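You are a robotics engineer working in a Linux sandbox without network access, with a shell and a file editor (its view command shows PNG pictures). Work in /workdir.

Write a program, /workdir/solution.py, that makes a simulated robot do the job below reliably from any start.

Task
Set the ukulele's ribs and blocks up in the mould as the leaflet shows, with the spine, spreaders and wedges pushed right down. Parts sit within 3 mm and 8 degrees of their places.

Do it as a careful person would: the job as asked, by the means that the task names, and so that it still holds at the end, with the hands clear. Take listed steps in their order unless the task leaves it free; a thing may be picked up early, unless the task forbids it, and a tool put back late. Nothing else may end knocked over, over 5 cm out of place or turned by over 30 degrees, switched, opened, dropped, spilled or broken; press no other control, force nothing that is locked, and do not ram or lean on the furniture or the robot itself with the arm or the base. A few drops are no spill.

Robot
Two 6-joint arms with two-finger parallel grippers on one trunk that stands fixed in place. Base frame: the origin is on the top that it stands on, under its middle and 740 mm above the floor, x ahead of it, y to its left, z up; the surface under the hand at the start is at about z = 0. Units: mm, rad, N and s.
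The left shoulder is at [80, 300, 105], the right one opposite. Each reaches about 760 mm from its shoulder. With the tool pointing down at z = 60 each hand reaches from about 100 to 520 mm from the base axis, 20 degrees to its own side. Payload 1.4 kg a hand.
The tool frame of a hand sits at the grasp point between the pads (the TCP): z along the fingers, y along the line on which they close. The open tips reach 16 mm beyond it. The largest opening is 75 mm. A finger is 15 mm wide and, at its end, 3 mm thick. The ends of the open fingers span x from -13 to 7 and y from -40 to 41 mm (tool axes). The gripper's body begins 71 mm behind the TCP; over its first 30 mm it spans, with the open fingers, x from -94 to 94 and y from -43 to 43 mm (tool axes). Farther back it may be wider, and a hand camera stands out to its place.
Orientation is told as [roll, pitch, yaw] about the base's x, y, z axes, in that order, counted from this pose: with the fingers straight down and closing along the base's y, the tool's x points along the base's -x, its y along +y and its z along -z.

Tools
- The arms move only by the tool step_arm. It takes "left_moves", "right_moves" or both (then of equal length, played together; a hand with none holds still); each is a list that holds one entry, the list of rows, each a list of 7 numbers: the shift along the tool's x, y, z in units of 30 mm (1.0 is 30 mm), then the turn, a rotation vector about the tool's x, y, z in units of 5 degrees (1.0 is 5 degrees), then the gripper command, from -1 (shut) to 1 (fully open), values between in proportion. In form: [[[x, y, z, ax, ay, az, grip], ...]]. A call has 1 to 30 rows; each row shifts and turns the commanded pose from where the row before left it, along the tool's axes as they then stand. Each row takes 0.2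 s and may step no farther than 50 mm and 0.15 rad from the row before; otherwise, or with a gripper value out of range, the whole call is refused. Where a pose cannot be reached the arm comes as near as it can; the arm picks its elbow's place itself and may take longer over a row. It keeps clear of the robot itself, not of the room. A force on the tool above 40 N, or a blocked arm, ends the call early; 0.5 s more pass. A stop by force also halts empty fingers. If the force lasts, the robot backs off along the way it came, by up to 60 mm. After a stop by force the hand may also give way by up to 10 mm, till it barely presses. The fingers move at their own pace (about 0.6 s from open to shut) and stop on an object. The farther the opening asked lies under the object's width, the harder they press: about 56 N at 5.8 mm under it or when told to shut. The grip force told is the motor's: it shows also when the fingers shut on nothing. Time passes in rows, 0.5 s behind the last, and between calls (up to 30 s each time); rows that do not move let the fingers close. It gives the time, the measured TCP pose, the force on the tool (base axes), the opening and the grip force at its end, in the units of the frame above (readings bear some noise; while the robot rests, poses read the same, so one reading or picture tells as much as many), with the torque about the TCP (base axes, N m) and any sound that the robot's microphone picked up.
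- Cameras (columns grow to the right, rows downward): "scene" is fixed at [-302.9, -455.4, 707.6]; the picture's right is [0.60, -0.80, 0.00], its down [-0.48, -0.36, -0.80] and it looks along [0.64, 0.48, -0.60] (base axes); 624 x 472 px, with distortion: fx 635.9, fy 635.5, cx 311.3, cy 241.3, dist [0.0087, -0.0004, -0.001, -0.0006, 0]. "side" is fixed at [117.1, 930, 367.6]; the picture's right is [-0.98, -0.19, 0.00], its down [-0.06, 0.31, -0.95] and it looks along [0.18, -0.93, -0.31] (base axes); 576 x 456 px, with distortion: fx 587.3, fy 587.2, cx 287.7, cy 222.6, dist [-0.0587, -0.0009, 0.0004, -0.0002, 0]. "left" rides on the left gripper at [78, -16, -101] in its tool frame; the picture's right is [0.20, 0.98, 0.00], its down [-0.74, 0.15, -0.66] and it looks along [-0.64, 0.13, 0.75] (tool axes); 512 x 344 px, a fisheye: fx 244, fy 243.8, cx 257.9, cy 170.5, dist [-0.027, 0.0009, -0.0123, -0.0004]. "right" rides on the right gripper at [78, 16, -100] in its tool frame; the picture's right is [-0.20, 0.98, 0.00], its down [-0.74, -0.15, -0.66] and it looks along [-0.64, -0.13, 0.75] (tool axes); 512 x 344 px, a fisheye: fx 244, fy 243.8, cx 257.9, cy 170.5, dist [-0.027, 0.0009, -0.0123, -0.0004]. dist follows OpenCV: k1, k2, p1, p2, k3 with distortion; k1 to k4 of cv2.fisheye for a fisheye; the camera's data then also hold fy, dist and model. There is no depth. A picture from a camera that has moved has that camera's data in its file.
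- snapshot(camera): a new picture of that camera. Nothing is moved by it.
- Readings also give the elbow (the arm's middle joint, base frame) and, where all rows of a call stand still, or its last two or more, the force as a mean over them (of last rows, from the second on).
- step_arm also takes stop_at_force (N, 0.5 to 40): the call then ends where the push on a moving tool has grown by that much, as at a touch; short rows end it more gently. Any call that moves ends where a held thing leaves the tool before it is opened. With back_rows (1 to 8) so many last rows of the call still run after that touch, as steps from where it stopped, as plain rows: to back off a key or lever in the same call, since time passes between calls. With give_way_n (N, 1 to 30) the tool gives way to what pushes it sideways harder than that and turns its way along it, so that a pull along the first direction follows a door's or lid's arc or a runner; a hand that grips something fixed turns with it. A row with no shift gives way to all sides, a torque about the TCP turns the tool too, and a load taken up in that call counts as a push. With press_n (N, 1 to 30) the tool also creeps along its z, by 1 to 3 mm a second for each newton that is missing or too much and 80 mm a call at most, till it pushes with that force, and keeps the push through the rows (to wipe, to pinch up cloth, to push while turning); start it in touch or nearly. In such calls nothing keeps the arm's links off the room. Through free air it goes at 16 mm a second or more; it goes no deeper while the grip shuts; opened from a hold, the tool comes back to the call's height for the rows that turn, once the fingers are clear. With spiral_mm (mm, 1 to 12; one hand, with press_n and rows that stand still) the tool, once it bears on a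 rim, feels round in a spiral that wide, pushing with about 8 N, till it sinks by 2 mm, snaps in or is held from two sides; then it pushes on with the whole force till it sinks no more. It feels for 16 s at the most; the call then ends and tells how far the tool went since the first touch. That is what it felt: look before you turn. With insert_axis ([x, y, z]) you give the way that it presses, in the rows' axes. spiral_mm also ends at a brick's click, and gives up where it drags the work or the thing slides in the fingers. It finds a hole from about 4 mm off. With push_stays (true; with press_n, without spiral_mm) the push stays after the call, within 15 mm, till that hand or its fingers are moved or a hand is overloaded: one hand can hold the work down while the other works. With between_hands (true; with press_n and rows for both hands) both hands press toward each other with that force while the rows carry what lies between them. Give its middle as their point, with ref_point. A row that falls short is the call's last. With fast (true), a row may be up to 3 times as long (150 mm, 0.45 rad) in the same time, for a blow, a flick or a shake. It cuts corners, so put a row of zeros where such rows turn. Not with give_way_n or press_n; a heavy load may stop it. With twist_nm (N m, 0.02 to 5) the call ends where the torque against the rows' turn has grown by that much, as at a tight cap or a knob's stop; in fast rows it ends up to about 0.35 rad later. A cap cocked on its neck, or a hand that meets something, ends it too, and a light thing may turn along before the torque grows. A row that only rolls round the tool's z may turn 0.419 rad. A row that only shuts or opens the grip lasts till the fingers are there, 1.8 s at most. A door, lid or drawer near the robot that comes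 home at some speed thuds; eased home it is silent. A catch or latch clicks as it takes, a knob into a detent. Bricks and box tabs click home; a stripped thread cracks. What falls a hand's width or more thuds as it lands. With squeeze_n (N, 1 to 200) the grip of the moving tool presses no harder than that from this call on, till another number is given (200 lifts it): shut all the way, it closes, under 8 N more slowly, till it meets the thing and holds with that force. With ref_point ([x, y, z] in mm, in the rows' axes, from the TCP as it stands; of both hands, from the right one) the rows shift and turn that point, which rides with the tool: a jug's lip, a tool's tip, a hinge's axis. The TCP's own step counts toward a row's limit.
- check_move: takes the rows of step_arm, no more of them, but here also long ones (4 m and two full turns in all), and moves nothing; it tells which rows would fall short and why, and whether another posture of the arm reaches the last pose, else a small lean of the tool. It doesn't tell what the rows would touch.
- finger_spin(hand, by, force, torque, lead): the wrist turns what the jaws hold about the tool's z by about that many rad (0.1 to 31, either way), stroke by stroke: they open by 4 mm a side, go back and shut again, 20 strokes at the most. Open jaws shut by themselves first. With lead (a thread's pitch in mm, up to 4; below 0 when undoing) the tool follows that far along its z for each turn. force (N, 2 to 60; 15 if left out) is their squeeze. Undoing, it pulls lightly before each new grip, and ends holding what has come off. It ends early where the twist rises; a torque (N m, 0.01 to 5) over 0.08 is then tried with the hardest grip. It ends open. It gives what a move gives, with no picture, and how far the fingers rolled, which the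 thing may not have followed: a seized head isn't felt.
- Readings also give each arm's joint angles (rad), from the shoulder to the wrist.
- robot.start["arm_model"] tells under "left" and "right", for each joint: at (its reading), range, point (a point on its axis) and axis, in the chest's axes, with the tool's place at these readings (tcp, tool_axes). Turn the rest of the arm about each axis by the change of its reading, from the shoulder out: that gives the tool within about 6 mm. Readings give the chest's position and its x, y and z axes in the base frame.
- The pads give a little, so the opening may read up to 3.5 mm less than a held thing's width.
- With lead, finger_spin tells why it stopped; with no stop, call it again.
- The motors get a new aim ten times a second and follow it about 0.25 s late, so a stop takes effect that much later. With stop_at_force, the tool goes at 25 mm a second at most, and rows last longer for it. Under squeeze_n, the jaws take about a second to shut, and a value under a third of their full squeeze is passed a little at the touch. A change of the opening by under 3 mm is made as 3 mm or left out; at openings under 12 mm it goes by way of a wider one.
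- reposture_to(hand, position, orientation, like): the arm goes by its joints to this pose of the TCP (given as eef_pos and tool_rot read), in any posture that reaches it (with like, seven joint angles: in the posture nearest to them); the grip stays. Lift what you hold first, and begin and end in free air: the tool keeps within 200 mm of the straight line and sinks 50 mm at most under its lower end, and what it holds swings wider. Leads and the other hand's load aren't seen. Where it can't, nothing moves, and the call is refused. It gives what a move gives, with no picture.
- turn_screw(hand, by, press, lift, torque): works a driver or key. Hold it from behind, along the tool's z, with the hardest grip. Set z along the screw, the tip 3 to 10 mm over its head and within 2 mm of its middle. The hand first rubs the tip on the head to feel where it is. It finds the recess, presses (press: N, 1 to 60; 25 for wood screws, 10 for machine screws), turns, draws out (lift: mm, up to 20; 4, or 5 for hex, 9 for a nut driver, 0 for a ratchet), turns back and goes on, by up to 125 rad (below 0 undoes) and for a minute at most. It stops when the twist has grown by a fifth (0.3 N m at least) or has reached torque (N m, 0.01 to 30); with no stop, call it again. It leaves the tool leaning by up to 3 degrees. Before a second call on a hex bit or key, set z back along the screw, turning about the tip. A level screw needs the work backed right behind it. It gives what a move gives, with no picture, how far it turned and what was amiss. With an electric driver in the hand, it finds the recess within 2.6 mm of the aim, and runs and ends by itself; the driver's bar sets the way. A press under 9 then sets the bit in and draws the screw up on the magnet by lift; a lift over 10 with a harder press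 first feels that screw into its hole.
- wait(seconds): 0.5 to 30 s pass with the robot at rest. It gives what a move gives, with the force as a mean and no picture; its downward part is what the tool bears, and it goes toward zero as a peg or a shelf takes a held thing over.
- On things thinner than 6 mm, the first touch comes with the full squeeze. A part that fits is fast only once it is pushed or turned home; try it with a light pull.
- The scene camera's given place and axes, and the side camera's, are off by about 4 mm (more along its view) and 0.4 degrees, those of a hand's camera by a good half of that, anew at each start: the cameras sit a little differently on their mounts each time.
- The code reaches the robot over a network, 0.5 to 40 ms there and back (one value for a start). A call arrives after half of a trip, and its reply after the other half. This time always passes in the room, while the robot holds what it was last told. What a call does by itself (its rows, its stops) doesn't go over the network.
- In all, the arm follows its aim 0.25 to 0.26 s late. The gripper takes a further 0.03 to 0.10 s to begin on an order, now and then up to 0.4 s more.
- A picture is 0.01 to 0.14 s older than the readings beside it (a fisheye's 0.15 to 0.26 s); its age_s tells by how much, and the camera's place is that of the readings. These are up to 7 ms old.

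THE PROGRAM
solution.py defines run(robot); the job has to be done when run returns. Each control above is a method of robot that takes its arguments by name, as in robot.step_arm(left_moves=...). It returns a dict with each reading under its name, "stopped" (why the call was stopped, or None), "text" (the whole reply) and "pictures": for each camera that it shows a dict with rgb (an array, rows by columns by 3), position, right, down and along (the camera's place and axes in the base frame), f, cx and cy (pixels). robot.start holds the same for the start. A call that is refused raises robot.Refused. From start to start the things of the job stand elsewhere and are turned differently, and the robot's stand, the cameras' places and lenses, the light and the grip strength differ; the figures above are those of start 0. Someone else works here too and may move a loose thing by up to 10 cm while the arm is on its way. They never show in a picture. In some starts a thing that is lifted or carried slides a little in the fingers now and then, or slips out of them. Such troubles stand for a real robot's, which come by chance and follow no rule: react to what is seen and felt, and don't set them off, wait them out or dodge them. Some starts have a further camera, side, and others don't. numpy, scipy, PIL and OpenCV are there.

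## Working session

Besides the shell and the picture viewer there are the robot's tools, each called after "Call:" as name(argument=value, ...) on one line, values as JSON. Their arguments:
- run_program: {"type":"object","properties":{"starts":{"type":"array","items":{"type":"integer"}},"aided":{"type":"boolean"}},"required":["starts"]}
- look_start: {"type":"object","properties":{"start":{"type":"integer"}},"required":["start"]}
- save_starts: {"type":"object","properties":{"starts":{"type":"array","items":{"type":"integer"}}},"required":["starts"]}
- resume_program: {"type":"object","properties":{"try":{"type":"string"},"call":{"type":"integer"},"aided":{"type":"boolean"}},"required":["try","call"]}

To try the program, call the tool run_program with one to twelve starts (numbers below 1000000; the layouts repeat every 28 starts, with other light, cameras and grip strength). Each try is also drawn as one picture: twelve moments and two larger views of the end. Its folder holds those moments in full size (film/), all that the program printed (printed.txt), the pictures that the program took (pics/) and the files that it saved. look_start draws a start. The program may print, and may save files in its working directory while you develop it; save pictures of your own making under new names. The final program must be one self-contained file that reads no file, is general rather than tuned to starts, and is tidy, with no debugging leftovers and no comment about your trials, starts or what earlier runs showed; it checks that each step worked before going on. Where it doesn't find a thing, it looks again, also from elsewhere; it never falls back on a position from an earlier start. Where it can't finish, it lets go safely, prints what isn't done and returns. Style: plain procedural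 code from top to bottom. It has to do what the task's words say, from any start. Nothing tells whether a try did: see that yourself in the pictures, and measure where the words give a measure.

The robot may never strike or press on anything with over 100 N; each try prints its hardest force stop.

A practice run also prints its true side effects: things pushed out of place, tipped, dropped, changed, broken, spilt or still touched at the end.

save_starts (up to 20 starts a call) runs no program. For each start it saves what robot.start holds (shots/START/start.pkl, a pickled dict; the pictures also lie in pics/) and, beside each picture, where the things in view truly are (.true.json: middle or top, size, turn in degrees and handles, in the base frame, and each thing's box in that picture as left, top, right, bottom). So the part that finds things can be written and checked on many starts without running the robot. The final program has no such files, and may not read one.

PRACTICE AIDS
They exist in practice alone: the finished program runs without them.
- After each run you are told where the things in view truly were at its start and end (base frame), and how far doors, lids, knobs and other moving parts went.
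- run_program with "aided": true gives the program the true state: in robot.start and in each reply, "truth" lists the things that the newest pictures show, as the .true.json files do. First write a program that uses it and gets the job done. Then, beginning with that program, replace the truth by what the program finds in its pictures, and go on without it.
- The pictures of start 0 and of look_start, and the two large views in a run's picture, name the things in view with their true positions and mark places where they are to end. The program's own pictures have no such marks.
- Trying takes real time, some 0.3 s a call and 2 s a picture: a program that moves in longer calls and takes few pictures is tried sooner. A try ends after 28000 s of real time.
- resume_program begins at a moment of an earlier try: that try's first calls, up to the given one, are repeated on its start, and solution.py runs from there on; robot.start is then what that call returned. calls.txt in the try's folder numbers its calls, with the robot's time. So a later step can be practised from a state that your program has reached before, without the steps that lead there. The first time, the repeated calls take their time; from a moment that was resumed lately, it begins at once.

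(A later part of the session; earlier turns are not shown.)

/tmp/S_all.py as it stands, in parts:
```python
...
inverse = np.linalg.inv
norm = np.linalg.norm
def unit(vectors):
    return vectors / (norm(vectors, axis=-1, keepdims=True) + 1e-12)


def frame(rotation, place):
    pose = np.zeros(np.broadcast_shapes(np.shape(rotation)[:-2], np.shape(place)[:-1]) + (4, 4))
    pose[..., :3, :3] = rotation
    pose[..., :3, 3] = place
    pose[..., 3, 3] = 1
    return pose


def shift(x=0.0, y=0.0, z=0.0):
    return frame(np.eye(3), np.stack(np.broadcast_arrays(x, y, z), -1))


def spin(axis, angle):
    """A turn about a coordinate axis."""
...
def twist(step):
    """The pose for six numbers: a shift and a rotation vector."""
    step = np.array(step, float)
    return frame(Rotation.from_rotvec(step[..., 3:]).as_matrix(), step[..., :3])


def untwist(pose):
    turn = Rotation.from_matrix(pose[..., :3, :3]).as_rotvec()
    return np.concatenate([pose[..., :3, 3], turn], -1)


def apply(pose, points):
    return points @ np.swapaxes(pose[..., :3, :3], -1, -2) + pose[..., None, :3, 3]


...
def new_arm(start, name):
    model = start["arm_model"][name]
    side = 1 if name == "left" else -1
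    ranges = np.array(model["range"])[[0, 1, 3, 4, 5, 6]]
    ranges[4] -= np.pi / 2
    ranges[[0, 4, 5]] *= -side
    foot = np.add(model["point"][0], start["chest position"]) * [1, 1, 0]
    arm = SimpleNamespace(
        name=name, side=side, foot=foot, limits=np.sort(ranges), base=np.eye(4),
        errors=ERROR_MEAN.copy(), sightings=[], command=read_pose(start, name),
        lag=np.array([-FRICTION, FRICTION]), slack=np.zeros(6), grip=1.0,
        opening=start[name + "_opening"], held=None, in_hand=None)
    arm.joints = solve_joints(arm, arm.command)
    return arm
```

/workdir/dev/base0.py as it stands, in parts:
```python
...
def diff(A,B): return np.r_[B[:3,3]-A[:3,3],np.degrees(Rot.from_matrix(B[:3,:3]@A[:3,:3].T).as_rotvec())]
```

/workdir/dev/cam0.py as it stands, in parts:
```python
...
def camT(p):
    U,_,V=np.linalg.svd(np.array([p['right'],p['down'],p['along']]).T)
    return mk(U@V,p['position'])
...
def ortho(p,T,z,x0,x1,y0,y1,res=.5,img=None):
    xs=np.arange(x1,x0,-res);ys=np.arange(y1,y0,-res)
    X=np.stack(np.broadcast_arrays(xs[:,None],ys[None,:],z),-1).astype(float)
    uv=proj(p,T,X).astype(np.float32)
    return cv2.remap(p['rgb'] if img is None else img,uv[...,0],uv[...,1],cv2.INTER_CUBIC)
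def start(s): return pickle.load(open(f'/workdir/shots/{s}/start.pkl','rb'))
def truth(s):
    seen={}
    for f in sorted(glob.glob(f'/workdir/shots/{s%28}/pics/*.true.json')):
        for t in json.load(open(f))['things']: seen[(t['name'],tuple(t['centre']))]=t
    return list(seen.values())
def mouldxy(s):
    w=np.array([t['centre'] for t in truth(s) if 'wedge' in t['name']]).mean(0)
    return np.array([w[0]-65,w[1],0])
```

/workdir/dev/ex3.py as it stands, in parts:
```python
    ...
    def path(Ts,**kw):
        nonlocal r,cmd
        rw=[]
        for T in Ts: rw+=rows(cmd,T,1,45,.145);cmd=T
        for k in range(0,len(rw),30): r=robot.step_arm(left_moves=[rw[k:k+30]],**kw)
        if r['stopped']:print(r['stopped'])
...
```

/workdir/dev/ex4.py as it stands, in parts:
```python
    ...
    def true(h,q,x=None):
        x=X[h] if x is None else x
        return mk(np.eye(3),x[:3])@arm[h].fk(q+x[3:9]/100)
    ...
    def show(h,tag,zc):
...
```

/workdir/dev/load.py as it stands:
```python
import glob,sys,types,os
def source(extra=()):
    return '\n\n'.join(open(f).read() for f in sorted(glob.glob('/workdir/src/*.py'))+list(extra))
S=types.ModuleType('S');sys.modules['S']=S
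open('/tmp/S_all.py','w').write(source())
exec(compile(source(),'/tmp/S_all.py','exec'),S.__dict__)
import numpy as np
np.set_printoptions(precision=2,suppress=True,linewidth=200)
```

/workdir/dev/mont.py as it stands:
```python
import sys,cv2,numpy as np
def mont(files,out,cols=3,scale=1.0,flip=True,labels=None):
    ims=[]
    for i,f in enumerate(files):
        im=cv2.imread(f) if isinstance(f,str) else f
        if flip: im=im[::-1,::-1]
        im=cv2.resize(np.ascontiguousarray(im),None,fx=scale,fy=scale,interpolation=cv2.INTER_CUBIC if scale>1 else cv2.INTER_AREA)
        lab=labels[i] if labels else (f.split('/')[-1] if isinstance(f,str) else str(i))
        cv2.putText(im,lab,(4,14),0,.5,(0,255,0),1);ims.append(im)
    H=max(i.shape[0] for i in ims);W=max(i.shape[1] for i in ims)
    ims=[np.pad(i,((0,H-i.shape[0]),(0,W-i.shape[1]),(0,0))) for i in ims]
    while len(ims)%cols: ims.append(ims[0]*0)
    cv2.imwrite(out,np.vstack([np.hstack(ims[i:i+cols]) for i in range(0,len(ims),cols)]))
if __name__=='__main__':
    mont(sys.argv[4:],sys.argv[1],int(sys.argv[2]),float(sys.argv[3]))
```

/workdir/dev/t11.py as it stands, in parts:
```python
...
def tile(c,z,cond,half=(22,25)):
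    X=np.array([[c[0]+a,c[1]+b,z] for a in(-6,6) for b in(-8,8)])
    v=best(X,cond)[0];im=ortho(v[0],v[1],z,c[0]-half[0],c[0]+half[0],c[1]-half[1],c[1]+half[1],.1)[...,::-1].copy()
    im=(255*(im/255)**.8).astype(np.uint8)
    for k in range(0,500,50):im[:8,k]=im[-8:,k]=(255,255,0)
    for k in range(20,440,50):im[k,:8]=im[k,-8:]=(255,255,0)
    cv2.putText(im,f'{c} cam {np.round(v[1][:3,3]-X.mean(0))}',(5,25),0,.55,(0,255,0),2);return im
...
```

View /workdir/v/a.png

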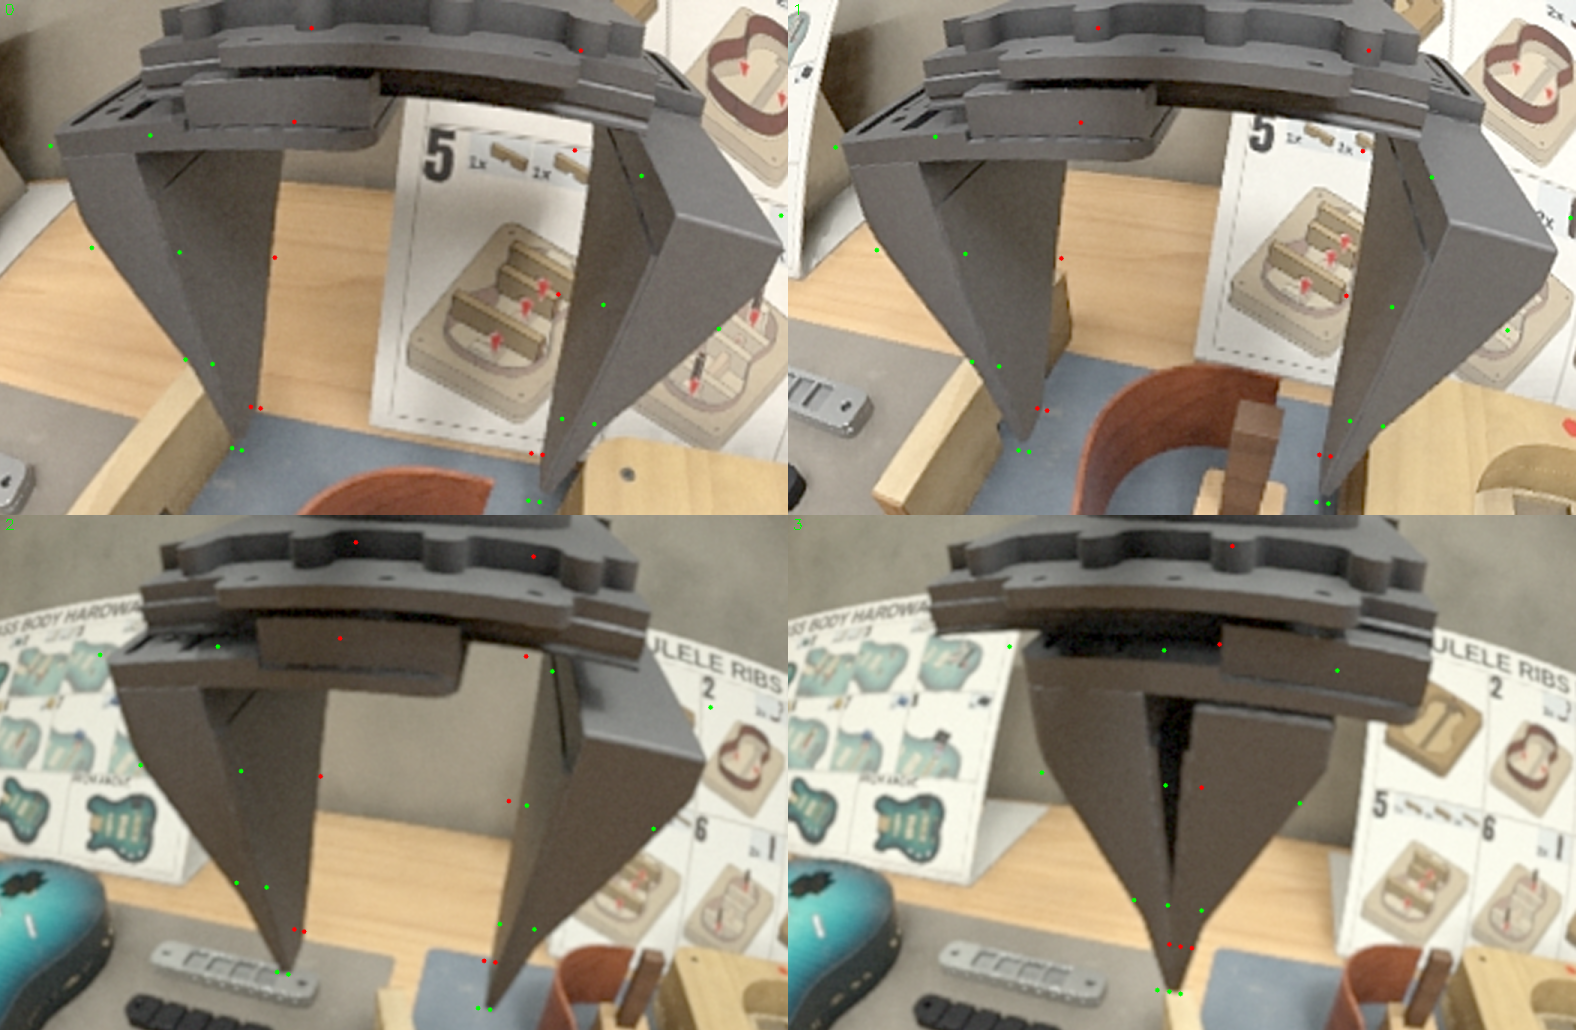

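```bash
cd /workdir; cat > /tmp/a.py <<'E'
import sys;sys.path.insert(0,'/workdir/dev')
from cam0 import *
from mont import mont
ims=[]
for s in(0,1,3,4,7,12):
    d=start(s);p=d['pictures']['scene'];m=mouldxy(s)
    im=np.ascontiguousarray(ortho(p,camT(p),0,m[0]-400,m[0]+350,m[1]-800,m[1]+750,2)[...,::-1])
    for x in range(-300,301,100):
        for y in range(-700,701,100): cv2.circle(im,(int((750-y)/2),int((350-x)/2)),3 if x==0 or y==0 else 1,(255,0,255),-1)
    ims.append(im)
mont(ims,'v/a.png',2,1,False)
import collections
N=collections.defaultdict(list)
for s in range(28):
    m=mouldxy(s)
    for t in truth(s):N[t['name']].append(np.r_[np.array(t['centre'])-m,t['foot_top_z'][1]])
for k,v in N.items():print(k,len(v),np.min(v,0)[[0,1]],np.max(v,0)[[0,1,3]])
E
python3 /tmp/a.py
```

```text
bent mahogany rib 56 [ -19. -226.] [ 15. 209.  55.]
wide neck block 28 [-190. -216.] [ 27. -27.  72.]
narrow tail block 28 [-281.   24.] [-13. 279.  72.]
notched spine 28 [ -53. -371.] [ 192. -271.   40.]
long spreader 28 [-58. 255.] [197. 311.  47.]
short spreader 28 [-266. -365.] [ -39. -150.   47.]
medium spreader 28 [-321.  143.] [-50. 342.  47.]
walnut wedge 56 [  65. -152.] [ 65. 152.  91.]
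black jack socket 10 [ -32. -555.] [ -32. -555.   21.]
brass saddle 69 [-32. 336.] [-32. 480.  14.]
leaflet 4 [260. -12.] [274.  46. 265.]
blue tone potentiometer 8 [-101. -555.] [-101. -555.   36.]
brass thumb nut 39 [-82. 338.] [-82. 485.  10.]
black tailpiece 19 [ 20. 420.] [ 20. 420.  12.]
silver bridge bar 19 [ 77. 420.] [ 77. 420.  12.]
```

View /workdir/v/a.png

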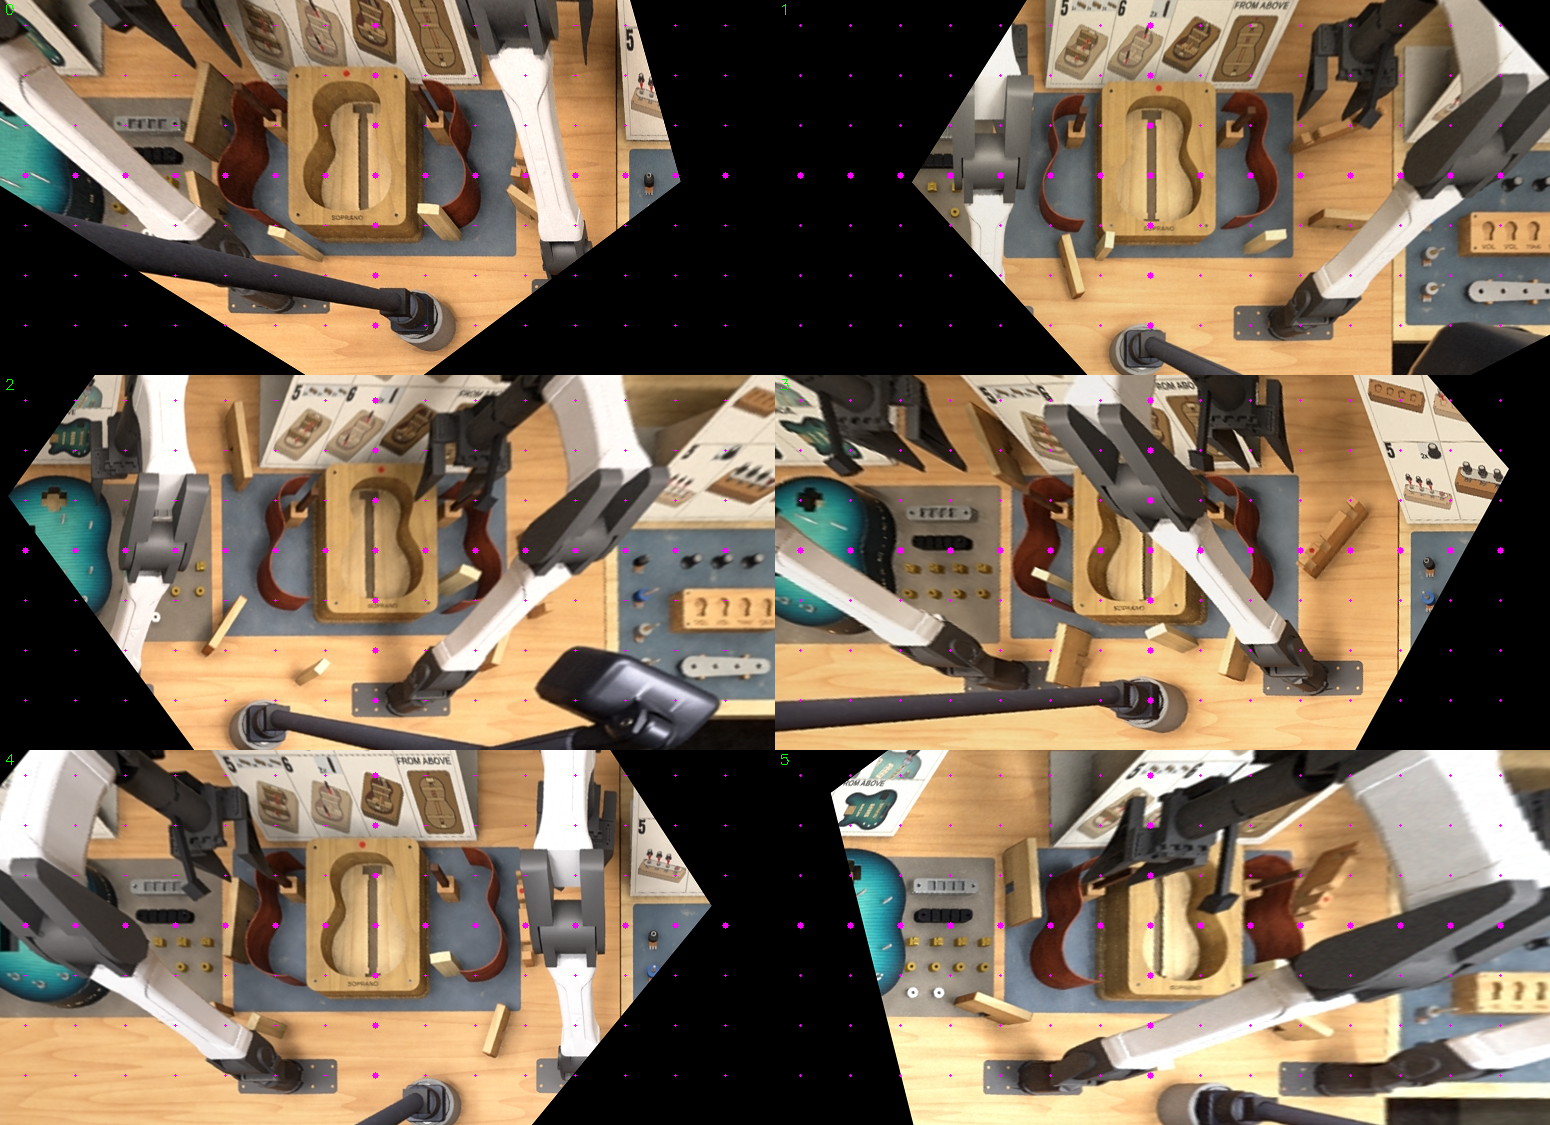

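```bash
cd /workdir/src
cat > 20_shapes.py <<'E'
# ---------------------------------------------------------------------------------------------
# Shapes: each has points on its edges, flat faces that hide things, and points on its skin
# ---------------------------------------------------------------------------------------------

MOULD_TOP, MOULD_FLOOR, GROOVE_FLOOR = 52.0, 16.0, 12.0
MOULD_HALF = (145.0, 107.8)
MOULD_CORNER = 20.6
BEARINGS = [0, 8, 16, 24, 32, 42, 54, 66, 78, 90, 102, 114, 126, 138, 150, 160, 170, 180]
CAVITY = [118.98, 119.64, 119.56, 116.44, 109.32, 93.47, 69.4, 57.74, 56.25, 60.61, 71.53,
          85.97, 99.71, 111.92, 119.43, 120.72, 119.98, 118.5]
GROOVE = [(115.7, 97.4, 19.3), (97.4, 85.5, 7.4), (85.5, -86.5, 9.3), (-86.5, -98.7, 7.4),
          (-98.7, -115.4, 15.3)]
RIB_PLAY, RIB_THICKNESS, RIB_HEIGHT, RIB_MIDDLE = 0.6, 2.5, 55.0, 50.0
SPINE = (171.0, 18.0, 40.0)
SPINE_NOTCHES = (-59.2, 23.0, 69.0)
SPINE_NOTCH_WIDTH, SPINE_NOTCH_FLOOR = 18.0, 22.0
SPREADER_THICKNESS, SPREADER_HEIGHT = 16.0, 47.0
SPREADER_NOTCH = (19.5, 18.0)
SPREADER_BEVEL = (3.0, 8.0)
WEDGE = (12.0, 14.0, 87.0)
WEDGE_POINT = (8.0, 25.0)
HOLDER = (30.0, 31.0, 35.0)
HOLDER_FLOOR = 4.0
LEAFLET = (420.0, 297.0, 0.47)

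# A finger's sections along the tool's z: z, the far and near x, and the thickness.
FINGER = [(16.0, -7.0, 7.5, 3.0), (-13.0, -30.0, 7.5, 7.0), (-48.0, -58.0, 7.5, 22.0),
          (-71.0, -76.0, 7.5, 22.0)]
FINGERTIP = 16.0
WIDEST = 75.0


def level(points, z):
    return np.column_stack([points, np.full(len(points), z)])


def ring(points):
    return np.vstack([points, points[:1]])


def rectangle(length, width):
    return np.array([[1, 1], [-1, 1], [-1, -1], [1, -1]]) * [length / 2, width / 2]


def along(line, spacing=2.5):
    """Evenly spread points on a polyline, with its direction at each."""
    line = np.asarray(line, float)
    steps = np.diff(line, axis=0)
    reach = np.concatenate([[0], np.cumsum(norm(steps, axis=1))])
    count = max(1, round(reach[-1] / spacing))
    marks = (np.arange(count) + 0.5) * reach[-1] / count
    piece = np.searchsorted(reach, marks) - 1
    tangents = unit(steps[piece])
    return line[piece] + tangents * (marks - reach[piece])[:, None], tangents


def sides(corners):
    return list(zip(corners, np.roll(corners, -1, 0)))


def band(line, other):
    """The four-cornered faces between two polylines."""
    return np.stack([line[:-1], line[1:], other[1:], other[:-1]], 1)


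def wall(line, low, high):
    return band(level(line, low), level(line, high))


def box_faces(low, high):
    low, high = np.array(low, float), np.array(high, float)
    plan = rectangle(*(high - low)[:2]) + (high + low)[:2] / 2
    return np.vstack([wall(ring(plan), low[Z], high[Z]),
                      [level(plan, low[Z]), level(plan, high[Z])]])


def skin_points(faces, spacing=3.0):
    points = []
    for a, b, c, d in faces:
        u = np.linspace(0, 1, int(max(norm(b - a), norm(c - d)) / spacing) + 2)[:, None, None]
        v = np.linspace(0, 1, int(max(norm(d - a), norm(c - b)) / spacing) + 2)[:, None]
        points.append(((a + u * (b - a)) * (1 - v) + (d + u * (c - d)) * v).reshape(-1, 3))
    points = np.vstack(points)
    return points[np.unique(np.round(points / (spacing / 2)), axis=0, return_index=True)[1]]


def new_shape(lines, faces, top=None, spacing=2.5, skin_spacing=3.0):
    """top is the polyline by which the shape is searched for from above."""
    points, tangents = (np.vstack(half) for half in zip(*(along(l, spacing) for l in lines)))
    faces = np.vstack(faces)
    return SimpleNamespace(points=points, tangents=tangents, faces=faces, top=top, red_side=None,
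                           skin=skin_points(faces, skin_spacing))


def half_outline(inset=0.0, count=73):
    """The left half of the cavity's outline, from the neck end to the tail end."""
    bearing = np.linspace(0, np.pi, count)
    radius = CubicSpline(np.radians(BEARINGS), CAVITY, bc_type="clamped")(bearing)
    line = radius[:, None] * np.column_stack([np.cos(bearing), np.sin(bearing)])
    return line - inset * outward(line)


def outward(line):
    return unit(np.gradient(line, axis=0)) @ [[0, -1], [1, 0]]


def mould_shape():
    half = half_outline()
    cavity = np.vstack([half, half[-2::-1] * [1, -1]])
    angles = np.arange(4)[:, None] * np.pi / 2 + np.linspace(0, np.pi / 2, 6)
    centres = rectangle(*(2 * (np.array(MOULD_HALF) - MOULD_CORNER)))[:, None]
    outside = centres + MOULD_CORNER * np.stack([np.cos(angles), np.sin(angles)], -1)
    outside = ring(outside.reshape(-1, 2))
    groove = np.array([(x, width) for *ends, width in GROOVE for x in ends])
    groove = np.vstack([groove, groove[::-1] * [1, -1]])
    turn = np.linspace(0, 2 * np.pi, 17)
    dot = np.column_stack([132.7 + 5.1 * np.cos(turn), 5.1 * np.sin(turn)])
    rim = cavity[::2]
    border = rim / np.abs(rim / np.subtract(MOULD_HALF, 2)).max(1, keepdims=True)
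    lines = [level(cavity, MOULD_TOP), level(cavity, MOULD_FLOOR), level(outside, MOULD_TOP),
             level(outside, 0), level(dot, MOULD_TOP), *sides(level(groove, MOULD_FLOOR))]
    faces = [wall(rim * 1.003, MOULD_FLOOR, MOULD_TOP), wall(outside, 0, MOULD_TOP),
             band(level(rim * 1.01, MOULD_TOP), level(border, MOULD_TOP))]
    shape = new_shape(lines, faces, [level(cavity, MOULD_TOP), level(outside, MOULD_TOP)], 3.0)
    floor = skin_points(band(level(half, MOULD_FLOOR), level(half * [1, -1], MOULD_FLOOR)))
    shape.skin = np.vstack([shape.skin, floor])
    return shape


def rib_line(side, inset):
    line = half_outline(RIB_PLAY + inset)
    line[[0, -1], Y] = RIB_PLAY
    return (line - [0, RIB_MIDDLE]) * [1, side]


def rib_shape(side):
    """A rib's edges also know on which side of them its red wood lies."""
    outer, middle, inner = (rib_line(side, inset * RIB_THICKNESS) for inset in (0, 0.5, 1))
    lines, inward = [], []
    for line, into in ((outer, -side), (inner, side)):
        for z, up in ((0, 1), (RIB_HEIGHT, -1)):
            lines.append(level(line, z))
            across = into * np.cross(along(lines[-1])[1], [0, 0, 1])
            inward.append(np.stack([across, np.broadcast_to([0, 0, up], across.shape)], 1))
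        for end, beside in ((0, 1), (-1, -2)):
            lines.append([[*line[end], 0], [*line[end], RIB_HEIGHT]])
            ways = unit(level([middle[end] - line[end], line[beside] - line[end]], 0))
            inward.append(np.tile(ways, (len(along(lines[-1])[0]), 1, 1)))
    shape = new_shape(lines, [wall(middle[::2], 0, RIB_HEIGHT)], [level(middle, RIB_HEIGHT)])
    shape.red_side = np.vstack(inward)
    return shape


def slab_shape(profile, thickness, boxes):
    """A profile in x and z with a thickness in y; boxes (x from, to, z from, to) fill it."""
    front, back = (np.insert(np.array(profile, float), Y, y, 1)
                   for y in (-thickness / 2, thickness / 2))
    lines = sides(front) + sides(back) + list(zip(front, back))
    faces = [box_faces((a, -thickness / 2, c), (b, thickness / 2, d)) for a, b, c, d in boxes]
    top = [[np.array(a), np.array(b)] for a, b in lines if a[Z] == b[Z] == front[:, Z].max()]
    return new_shape(lines, faces, top, 2.0)


def block_shape(width, thickness, height):
    half = width / 2
    profile = [(-half, 0), (half, 0), (half, height), (-half, height)]
    return slab_shape(profile, thickness, [(-half, half, 0, height)])


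def spine_shape():
    half, height, floor = SPINE[X] / 2, SPINE[Z], SPINE_NOTCH_FLOOR
    cuts = [x + way * SPINE_NOTCH_WIDTH / 2 for x in SPINE_NOTCHES for way in (-1, 1)]
    profile = [(half, height), (half, 0), (-half, 0), (-half, height)]
    for a, b in zip(cuts[::2], cuts[1::2]):
        profile += [(a, height), (a, floor), (b, floor), (b, height)]
    teeth = np.reshape([-half, *cuts, half], (-1, 2))
    boxes = [(-half, half, 0, floor)] + [(a, b, floor, height) for a, b in teeth]
    return slab_shape(profile, SPINE[Y], boxes)


def spreader_shape(length):
    half, height = length / 2, SPREADER_HEIGHT
    notch, depth = SPREADER_NOTCH[0] / 2, SPREADER_NOTCH[1]
    foot = half - SPREADER_BEVEL[0]
    right = [(half, height), (half, SPREADER_BEVEL[1]), (foot, 0), (notch, 0), (notch, depth)]
    boxes = [(-foot, -notch, 0, depth), (notch, foot, 0, depth), (-half, half, depth, height)]
    return slab_shape(right + [(-x, z) for x, z in right[::-1]], SPREADER_THICKNESS, boxes)


def wedge_shape():
    half, point, taper = WEDGE[X] / 2, WEDGE_POINT[0] / 2, WEDGE_POINT[1]
    right = [(point, 0), (half, taper), (half, WEDGE[Z])]
    boxes = [(-point, point, 0, taper), (-half, half, taper, WEDGE[Z])]
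    return slab_shape(right + [(-x, z) for x, z in right[::-1]], WEDGE[Y], boxes)


def leaflet_shape():
    """The sheet leans back from its foot, which lies on the y axis."""
    width, height, lean = LEAFLET
    foot = np.array([[0, -width / 2, 0], [0, width / 2, 0]])
    head = foot + height * np.array([np.sin(lean), 0, np.cos(lean)])
    sheet = band(foot, head)
    props = [band(np.array([a, b]), np.array([b * [1, 1, 0], b])) for a, b in zip(foot, head)]
    return new_shape(sides(sheet[0]), [sheet, *props], [foot], 6.0, 6.0)


def gripper_pieces(opening):
    """The corners of the convex pieces of a hand: fingers, body and camera."""
    pieces = []
    for side in (1, -1):
        sections = [[(x, side * (opening / 2 + y), z) for x in (far, near) for y in (0, thick)]
                    for z, far, near, thick in FINGER]
        pieces += [np.array(a + b) for a, b in zip(sections, sections[1:])]
    for low, high in (((-94, -55, -200), (10, 55, -71)), ((10, -40, -150), (100, 40, -80))):
        pieces.append(np.array(list(itertools.product(*zip(low, high))), float))
    return pieces
E
cat > 30_vision.py <<'E'
# ---------------------------------------------------------------------------------------------
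# Vision: shapes are fitted to the edges in the pictures
# ---------------------------------------------------------------------------------------------

# Brightness, two colour differences, and a redness that pale wood and the mat lack.
CHANNELS = np.array([[0.33, 0.34, 0.33], [1.0, -1.0, 0.0], [0.0, 0.7, -0.7],
                     [1.0, -1.64, 0.68]], np.float32)
FISHEYE_RADIUS = 250
NARROWING = (4.0, 3.0, 2.0, 1.5, 1.0, 0.8)
DIRECTIONS = 12


def camera_pose(picture):
    axes = np.column_stack([picture["right"], picture["down"], picture["along"]])
    return frame(Rotation.from_matrix(axes).as_matrix(), picture["position"])


def new_view(picture, pose):
    height, width = picture["rgb"].shape[:2]
    usable = np.zeros((height, width), np.uint8)
    usable[3:-3, 3:-3] = 1
    lens = {key: picture[key] for key in ("f", "fy", "cx", "cy", "dist", "model")}
    if lens["model"] == "fisheye":
        rows, columns = np.indices(usable.shape)
        usable[np.hypot(columns - lens["cx"], rows - lens["cy"]) > FISHEYE_RADIUS] = 0
    colours = np.ascontiguousarray(picture["rgb"].astype(np.float32) @ CHANNELS.T)
    return SimpleNamespace(colours=colours, usable=usable, lens=lens, pose=pose)


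def to_pixels(lens, points):
    """Where points, given in the camera's frame, lie in its picture."""
    x, y, z = np.moveaxis(points, -1, 0)
    k = lens["dist"]
    if lens["model"] == "fisheye":
        radius = np.hypot(x, y) + 1e-9
        angle = np.arctan2(radius, z)
        square = np.minimum(angle ** 2, 1.7)
        scale = angle * np.polyval([*k[::-1], 1], square) / radius
        u, v = x * scale, y * scale
    else:
        x, y = x / np.maximum(z, 1), y / np.maximum(z, 1)
        square = np.minimum(x * x + y * y, 1.0)
        scale = np.polyval([k[4], k[1], k[0], 1], square)
        u = x * scale + 2 * k[2] * x * y + k[3] * (square + 2 * x * x)
        v = y * scale + 2 * k[3] * x * y + k[2] * (square + 2 * y * y)
    return np.stack([lens["f"] * u + lens["cx"], lens["fy"] * v + lens["cy"]], -1)


def project(view, points):
    return to_pixels(view.lens, (points - view.pose[:3, 3]) @ view.pose[:3, :3])


def at_pixels(image, pixels):
    """The image's values at the pixels; pixels outside it take those of its border."""
    column = np.clip(np.round(pixels[..., 0]), 0, image.shape[1] - 1).astype(int)
    row = np.clip(np.round(pixels[..., 1]), 0, image.shape[0] - 1).astype(int)
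    return image[row, column]


def mask_gripper(view, mount, opening):
    """Mark what the hand hides from its own camera."""
    covered = np.zeros_like(view.usable)
    for corners in gripper_pieces(opening)[:-2]:
        points = np.linspace(corners[:, None], corners, 5).reshape(-1, 3)
        pixels = to_pixels(view.lens, apply(inverse(mount), points))
        cv2.fillConvexPoly(covered, cv2.convexHull(np.round(pixels).astype(np.int32)), 1)
    rail = np.linspace([7.5, -58, -62], [7.5, 58, -62], 12)
    pixels = np.round(to_pixels(view.lens, apply(inverse(mount), rail))).astype(np.int32)
    cv2.fillPoly(covered, [np.vstack([pixels, pixels[[-1, 0]] + [0, 300]]).astype(np.int32)], 1)
    view.usable[cv2.dilate(covered, np.ones((7, 7), np.uint8)) > 0] = 0


def hidden(points, eye, faces):
    """Which points lie behind one of the faces."""
    corners, rays = (faces - eye).astype(np.float32), (points - eye).astype(np.float32)
    normals = unit(np.cross(corners[:, 2] - corners[:, 0], corners[:, 3] - corners[:, 1]))
    distance = (normals * corners[:, 0]).sum(1)
    facing = np.sign(distance)[:, None]
    behind = rays @ (normals * facing).T > np.abs(distance) + 0.3
    for k in range(4):
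        behind &= rays @ (unit(np.cross(corners[:, k], corners[:, k - 3])) * facing).T >= 0
    return behind.any(1)


def visible_edges(view, shape, pose, blockers):
    """The indices of the shape's edge points that the view can show."""
    points, eye = apply(pose, shape.points), view.pose[:3, 3]
    shown = at_pixels(view.usable, project(view, points)) > 0
    if shape.red_side is not None:
        facing = np.einsum("ijk,ik->ij", shape.red_side @ pose[:3, :3].T, points - eye)
        shown &= facing[:, 0] * facing[:, 1] < 0
    index = np.flatnonzero(shown)
    faces = np.vstack([apply(pose, shape.faces), *blockers])
    return index[~hidden(points[index], eye, faces)]


def match_edges(view, shape, pose, index, sigma):
    """For edge points: their pixels, normals, the offset and weight of the edge found there,
    and how many pixels each stands for (at most one)."""
    points = apply(pose, shape.points[index])
    pixels = project(view, points)
    tangents = project(view, points + shape.tangents[index] @ pose[:3, :3].T) - pixels
    share = np.minimum(1, norm(tangents, axis=1))
    tangents = unit(tangents)
    normals = tangents[:, ::-1] * [1, -1]
    reach = max(3, 2.5 * sigma) + 1
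    offsets = np.arange(-reach, reach + 0.1, 0.5)
    profile = 0
    for aside in (-1.2, 0, 1.2):
        spots = (pixels + aside * tangents)[:, None] + offsets[:, None] * normals[:, None]
        profile = profile + cv2.remap(view.colours, spots.astype(np.float32), None,
                                      cv2.INTER_CUBIC, borderMode=cv2.BORDER_REPLICATE) / 3
    slope = profile[:, 2:] - profile[:, :-2]
    if shape.red_side is None:
        slope = norm(slope[..., :3], axis=-1)
    else:
        inward = project(view, points + shape.red_side[index].sum(1) @ pose[:3, :3].T) - pixels
        slope = np.maximum(0, 2 * slope[..., 3] * np.sign((inward * normals).sum(1))[:, None])
    before, peak, after = slope[:, :-2], slope[:, 1:-1], slope[:, 2:]
    places = offsets[2:-2] + 0.25 * (before - after) / np.minimum(before - 2 * peak + after, -1e-6)
    contrast = (100 * peak / (profile[:, 2:-2, 0] + 25)) ** 2
    weights = contrast / (contrast + 25) * np.exp(-0.5 * np.minimum((places / sigma) ** 2, 50))
    weights *= (peak >= before) & (peak > after)
    best = (np.arange(len(index)), weights.argmax(1))
    return pixels, normals, np.where(weights[best] > 0, places[best], 0), weights[best], share


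def fit(views, shape, expected, spread, pivot=None, blockers=(), sigmas=NARROWING, first=None):
    """Fit a shape's pose to the views.

    It may differ from the expected pose by about spread (three shifts, three turns) along the
    axes of pivot. The result has the pose, its information, the number of edge points in view,
    and as its quality the share of them for which an edge was found.
    """
    pivot = expected if pivot is None else pivot
    spread, local = np.array(spread, float), inverse(pivot) @ expected
    pose = expected if first is None else first
    scaled = untwist(inverse(pivot) @ pose @ inverse(local)) / np.where(spread, spread, np.inf)
    for round_, sigma in enumerate(sigmas):
        if round_ % 3 == 0:
            shown = [visible_edges(view, shape, pose, blockers) for view in views]
        normal, gradient, found, count = np.eye(6), -scaled, 0.0, 0.0
        for view, index in zip(views, shown):
            if len(index) == 0:
                continue
            pixels, normals, offsets, weights, share = match_edges(view, shape, pose, index, sigma)
            points = apply(pose, shape.points[index])
            moved = project(view, points + 0.1 * pivot[:3, :3].T[:, None]) - pixels
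            by_shift = (moved * normals).sum(-1).T / 0.1
            levers = apply(inverse(pivot), points)
            slope = np.hstack([by_shift, np.cross(levers, by_shift)]) * spread
            trust = weights * share / (1 + sigma ** 2)
            normal += slope.T @ (slope * trust[:, None])
            gradient += slope.T @ (trust * offsets)
            found, count = found + weights @ share, count + share.sum()
        scaled = scaled + np.linalg.solve(normal, gradient)
        pose = pivot @ twist(scaled * spread) @ local
    covariance = np.linalg.inv(normal) * np.outer(spread, spread)
    return SimpleNamespace(pose=pose, quality=found / (count + 5), count=count,
                           covariance=covariance)


def edge_maps(colours, usable, blur):
    """For each of the directions, how much of an edge runs that way at each pixel."""
    smooth = cv2.GaussianBlur(colours[..., :3], (0, 0), 0.8)
    gain = 100 / 8 / (smooth[..., 0] + 25)
    dx, dy = (cv2.Sobel(smooth, -1, *order) for order in ((1, 0), (0, 1)))
    xx, xy, yy = ((a * b).sum(-1) * gain ** 2 for a, b in ((dx, dx), (dx, dy), (dy, dy)))
    strength = (xx + yy) / (xx + yy + 12) * usable
    xx, xy, yy = (value / (xx + yy + 1e-3) for value in (xx, xy, yy))
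    maps = []
    for angle in np.arange(DIRECTIONS) * np.pi / DIRECTIONS:
        sine, cosine = float(np.sin(angle)), float(np.cos(angle))
        across = np.square(sine ** 2 * xx - 2 * sine * cosine * xy + cosine ** 2 * yy)
        response = cv2.dilate(across * across * across * strength, np.ones((3, 3), np.uint8))
        maps.append(cv2.GaussianBlur(response, (0, 0), blur))
    return np.array(maps)


def direction_bins(tangents):
    angle = np.arctan2(tangents[..., 1], tangents[..., 0])
    return np.round(angle / np.pi * DIRECTIONS).astype(int) % DIRECTIONS


def aim_camera(view, shape):
    """The camera's pose, turned by up to 10 degrees so that the shape lies on edges."""
    maps = np.moveaxis(edge_maps(view.colours, view.usable, 2.0), 0, -1)
    index = np.flatnonzero(~hidden(shape.points, view.pose[:3, 3], shape.faces))[::2]
    nods = np.radians([(a, b, 0) for a in range(-10, 11) for b in range(-10, 11)])
    nods = Rotation.from_rotvec(nods).as_matrix()
    best_score, best_pose = -1, view.pose
    for roll in np.radians(range(-9, 10, 3)):
        rolled = view.pose @ spin(Z, roll)
        points = apply(inverse(rolled), shape.points[index])
        ahead = points + shape.tangents[index] @ rolled[:3, :3]
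        bins = direction_bins(to_pixels(view.lens, ahead) - to_pixels(view.lens, points))
        responses = at_pixels(maps, to_pixels(view.lens, points @ nods))
        scores = responses[:, np.arange(len(bins)), bins].sum(1)
        if scores.max() > best_score:
            best_score, best_pose = scores.max(), rolled @ frame(nods[scores.argmax()], (0, 0, 0))
    return best_pose


def plan_edges(views, z, low, high):
    """Edge maps, 3 mm a cell, of the plane at height z as all the views show it."""
    xs, ys = (np.arange(a, b, 1.5) for a, b in zip(low, low + (high - low) // 3 * 3 - 0.1))
    grid = np.stack(np.broadcast_arrays(xs, ys[:, None], z), -1).astype(np.float32)
    total, seen = 0, 0
    for view in views:
        pixels = project(view, grid).astype(np.float32)
        steep = unit(view.pose[:3, 3] - grid)[..., Z] > 0.35
        usable = (at_pixels(view.usable, pixels) * steep).astype(np.float32)
        colours = cv2.remap(view.colours, pixels, None, cv2.INTER_LINEAR)
        total, seen = total + edge_maps(colours, usable, 0.8)[:, ::2, ::2], seen + usable[::2, ::2]
    return total / (seen + 0.5)


def search_plan(maps, low, top, count):
    """The likeliest poses on the table of a shape whose top outline is given."""
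    size = sum(norm(np.diff(line, axis=0), axis=1).sum() for line in top)
    points, tangents = (np.vstack(half) for half in zip(*(along(l, size / 70) for l in top)))
    radius = norm(points[:, :2], axis=1).max()
    margin = int(radius / 3) + 2
    padded = np.pad(maps, ((0, 0), (margin, margin), (margin, margin)))
    height, width = maps.shape[1:]
    best, best_yaw = np.zeros((2, height, width), np.float32)
    for yaw in np.arange(0, 2 * np.pi, min(0.13, 4 / radius)):
        turn = spin(Z, yaw)
        cells = np.round(apply(turn, points) / 3).astype(int) + margin
        score = np.zeros_like(best)
        for (column, row, _), k in zip(cells, direction_bins(apply(turn, tangents))):
            score += padded[k, row:row + height, column:column + width]
        best_yaw[score > best] = yaw
        best = np.maximum(best, score)
    poses = []
    for _ in range(count):
        row, column = np.unravel_index(best.argmax(), best.shape)
        poses.append(shift(*(low + 3 * np.array([column, row]))) @ spin(Z, best_yaw[row, column]))
        cv2.circle(best, (int(column), int(row)), 4, 0, -1)
    return poses
E
cd /workdir; cat > dev/show.py <<'E'
import load
from S import *
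from mont import mont
import pickle,json,glob
def rgb(view):
    return np.clip(view.colours[...,:3]@np.linalg.inv(CHANNELS[:3]).T,0,255).astype(np.uint8)
def draw(view,items,s=2,crop=None,blockers=None,flip=True,mask=False):
    """items: (shape,pose)"""
    im=rgb(view)[...,::-1].copy()
    if mask: im[view.usable==0]=im[view.usable==0]//2+np.array([60,0,60],np.uint8)
    im=cv2.resize(im,None,fx=s,fy=s,interpolation=cv2.INTER_CUBIC)
    B=[apply(T,h.faces) for h,T in items] if blockers is None else blockers
    for h,T in items:
        i=visible_edges(view,h,T,B)
        for u in np.round((project(view,apply(T,h.points[i]))+.5)*s-.5).astype(int): cv2.circle(im,(int(u[0]),int(u[1])),1 if s>2 else 0,(255,255,0),-1)
    if flip and view.lens['model']=='fisheye': im=im[::-1,::-1]
    if crop: im=im[int(crop[1]*s):int(crop[3]*s),int(crop[0]*s):int(crop[2]*s)]
    return np.ascontiguousarray(im)
def start(s): return pickle.load(open(f'/workdir/shots/{s}/start.pkl','rb'))
def truth(s):
    seen={}
    for f in sorted(glob.glob(f'/workdir/shots/{s%28}/pics/*.true.json')):
        for t in json.load(open(f))['things']: seen[(t['name'],tuple(t['centre']))]=t
    return list(seen.values())
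def mouldxy(s):
    w=np.array([t['centre'] for t in truth(s) if 'wedge' in t['name']]).mean(0)
    return np.array([w[0]-65,w[1],0])
def six(T):
    v=untwist(T);return np.r_[v[:3],np.degrees(v[3:])]
E
cat > /tmp/a.py <<'E'
import sys,time;sys.path.insert(0,'/workdir/dev')
from show import *
t=time.time();M=mould_shape();print(time.time()-t,len(M.points),len(M.faces),len(M.skin))
low,high=np.array([120.,-450]),np.array([560.,450])
for s in range(28):
    d=start(s);o=[]
    for c in('scene','side'):
        if c not in d['pictures']:continue
        t=time.time();v=new_view(d['pictures'][c],camera_pose(d['pictures'][c]))
        P=search_plan(plan_edges([v],MOULD_TOP,low,high),low,M.top,4)
        F=[fit([v],M,p@spin(Z,a),(10,10,0,0,0,.1),sigmas=(3,2,2,1.5,1)) for p in P for a in(0,np.pi)];f=max(F,key=lambda f:f.quality)
        o.append(f'{c} {six(f.pose)[[0,1,5]]-mouldxy(s)} {np.array([f.quality for f in F])} {time.time()-t:.1f}')
    print(s,*o)
E
python3 /tmp/a.py
```

```text
0.021268606185913086 1310 168 22070
0 scene [ 9.38 10.74  0.31] [0.8  0.67 0.58 0.57 0.4  0.36 0.62 0.54] 0.6 side [-3.26  0.65  0.12] [0.44 0.42 0.49 0.46 0.36 0.38 0.78 0.59] 0.5
1 scene [ 4.28  3.83 -0.  ] [0.83 0.67 0.48 0.48 0.49 0.48 0.38 0.34] 0.6 side [-1.43 -0.49 -0.11] [0.75 0.62 0.51 0.52 0.56 0.52 0.34 0.32] 0.5
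2 scene [-6.02  8.59  0.62] [0.77 0.63 0.66 0.53 0.51 0.52 0.37 0.35] 0.5 side [5.55 8.51 0.43] [0.74 0.6  0.74 0.57 0.74 0.58 0.73 0.53] 0.5
3 scene [-2.49 22.01  0.47] [0.67 0.57 0.51 0.51 0.49 0.48 0.36 0.36] 0.5 side [-4.22 -4.08  0.02] [0.77 0.6  0.64 0.51 0.57 0.53 0.64 0.51] 0.6
4 scene [-6.61 -9.54 -0.42] [0.62 0.52 0.53 0.45 0.48 0.48 0.48 0.43] 0.6 side [ -29.74 -298.85   50.82] [0.36 0.35 0.39 0.39 0.29 0.28 0.35 0.34] 0.5
5 scene [-4.12 -3.    0.1 ] [0.86 0.72 0.4  0.38 0.58 0.58 0.5  0.5 ] 0.5 side [ -72.6  -271.49    0.27] [0.44 0.42 0.35 0.36 0.43 0.43 0.39 0.38] 0.5
6 scene [ 6.18 10.35  0.29] [0.83 0.7  0.83 0.54 0.58 0.55 0.53 0.52] 0.5 side [-0.38 -3.16  0.44] [0.74 0.59 0.42 0.41 0.49 0.46 0.56 0.51] 0.6
7 scene [-3.37 -2.71  0.21] [0.81 0.65 0.5  0.48 0.51 0.49 0.32 0.32] 0.6 side [ -1.31 141.14   1.95] [0.38 0.37 0.3  0.27 0.39 0.36 0.33 0.31] 0.5
8 scene [-1.43 -3.56 -0.79] [0.83 0.69 0.54 0.51 0.52 0.5  0.38 0.4 ] 0.6 side [-0.32  5.76  0.19] [0.78 0.63 0.44 0.42 0.71 0.55 0.5  0.48] 0.6
9 scene [-6.6  -1.02 -0.13] [0.88 0.73 0.63 0.56 0.41 0.37 0.57 0.56] 0.6 side [-88.9  257.94  89.96] [0.4  0.42 0.44 0.41 0.44 0.42 0.43 0.43] 0.6
10 scene [ 2.22 10.92 -0.41] [0.83 0.7  0.59 0.58 0.55 0.56 0.45 0.41] 0.6 side [ 4.69 -3.18 -0.01] [0.85 0.67 0.68 0.57 0.61 0.57 0.76 0.57] 0.6
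11 scene [ 1.82 -2.68 -0.04] [0.87 0.72 0.59 0.58 0.43 0.39 0.54 0.53] 0.6 side [ -30.32  183.88 -179.87] [0.35 0.33 0.36 0.37 0.37 0.38 0.32 0.33] 0.6
12 scene [-6.75  6.14 -0.4 ] [0.77 0.66 0.68 0.62 0.57 0.55 0.43 0.39] 0.6 side [ 0.44 -5.9   0.06] [0.68 0.48 0.37 0.3  0.34 0.31 0.38 0.37] 0.5
13 scene [10.08  7.34 -0.27] [0.52 0.55 0.46 0.45 0.47 0.45 0.46 0.47] 0.6 side [-154.21  208.74   54.9 ] [0.36 0.37 0.33 0.34 0.36 0.34 0.33 0.35] 0.6
14 scene [16.88 -1.65 -0.25] [0.61 0.56 0.45 0.44 0.37 0.41 0.39 0.34] 0.6 side [-2.57 -5.39 -0.23] [0.81 0.63 0.7  0.56 0.64 0.54 0.43 0.45] 0.6
15 scene [ 0.23  2.96 -0.19] [0.64 0.55 0.53 0.53 0.48 0.45 0.44 0.45] 0.6 side [-2.43 -0.38 -0.04] [0.81 0.68 0.56 0.51 0.81 0.68 0.58 0.53] 0.7
16 scene [-2.64  1.38  0.05] [0.8  0.65 0.56 0.55 0.61 0.52 0.41 0.36] 0.7 side [-86.08 188.96  -0.73] [0.46 0.46 0.47 0.46 0.4  0.4  0.44 0.4 ] 0.5
17 scene [-4.13  8.66  0.61] [0.84 0.69 0.55 0.55 0.5  0.5  0.42 0.39] 0.4 side [-1.16 -2.75  0.09] [0.59 0.49 0.48 0.48 0.49 0.49 0.42 0.43] 0.4
18 scene [-11.17  -8.11  -0.11] [0.66 0.52 0.5  0.45 0.47 0.45 0.48 0.45] 0.5 side [-71.46 213.94  -2.53] [0.41 0.36 0.41 0.38 0.39 0.39 0.38 0.38] 0.5
19 scene [  3.04 -13.51   0.2 ] [0.56 0.52 0.51 0.47 0.44 0.45 0.43 0.43] 0.5 side [-117.34  276.7   178.82] [0.45 0.49 0.39 0.39 0.44 0.49 0.35 0.34] 0.5
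20 scene [-27.95   1.67  -0.67] [0.56 0.55 0.49 0.51 0.46 0.41 0.46 0.44] 0.5 side [ -54.94  191.86 -179.13] [0.51 0.51 0.44 0.45 0.43 0.41 0.54 0.55] 0.4
21 scene [-17.84  -5.96   1.13] [0.66 0.56 0.46 0.48 0.5  0.46 0.4  0.39] 0.5 side [-250.17 -524.97   -0.55] [0.39 0.38 0.39 0.38 0.39 0.38 0.39 0.38] 0.5
22 scene [ 0.85 -0.11  0.32] [0.61 0.58 0.43 0.47 0.45 0.43 0.49 0.47] 0.5 side [-2.84 -2.11 -0.12] [0.75 0.59 0.43 0.41 0.49 0.49 0.6  0.51] 0.5
23 scene [11.56  9.55  0.19] [0.84 0.71 0.57 0.57 0.58 0.55 0.54 0.53] 0.5 side [10.69 -8.98 -0.06] [0.48 0.41 0.36 0.37 0.36 0.36 0.38 0.37] 0.5
24 scene [-2.91 -4.08  0.54] [0.81 0.68 0.56 0.54 0.53 0.51 0.48 0.43] 0.5 side [ 2.78  4.52 -0.19] [0.53 0.45 0.41 0.39 0.31 0.29 0.33 0.31] 0.5
25 scene [  -7.18 -119.29   -2.6 ] [0.34 0.31 0.32 0.31 0.33 0.33 0.32 0.31] 0.5 side [ -25.68 -218.58  -22.57] [0.43 0.4  0.46 0.43 0.44 0.4  0.42 0.44] 0.5
26 scene [ 9.63 -7.31 -0.01] [0.79 0.66 0.48 0.5  0.5  0.5  0.35 0.31] 0.5 side [ 14.33 -12.91  -0.11] [0.6  0.5  0.45 0.46 0.39 0.38 0.43 0.59] 0.6
27 scene [ 8.31  4.61 -0.33] [0.56 0.51 0.42 0.4  0.53 0.54 0.49 0.43] 0.6 side [-14.48 -65.36 160.08] [0.54 0.54 0.56 0.53 0.46 0.49 0.49 0.51] 0.5
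```

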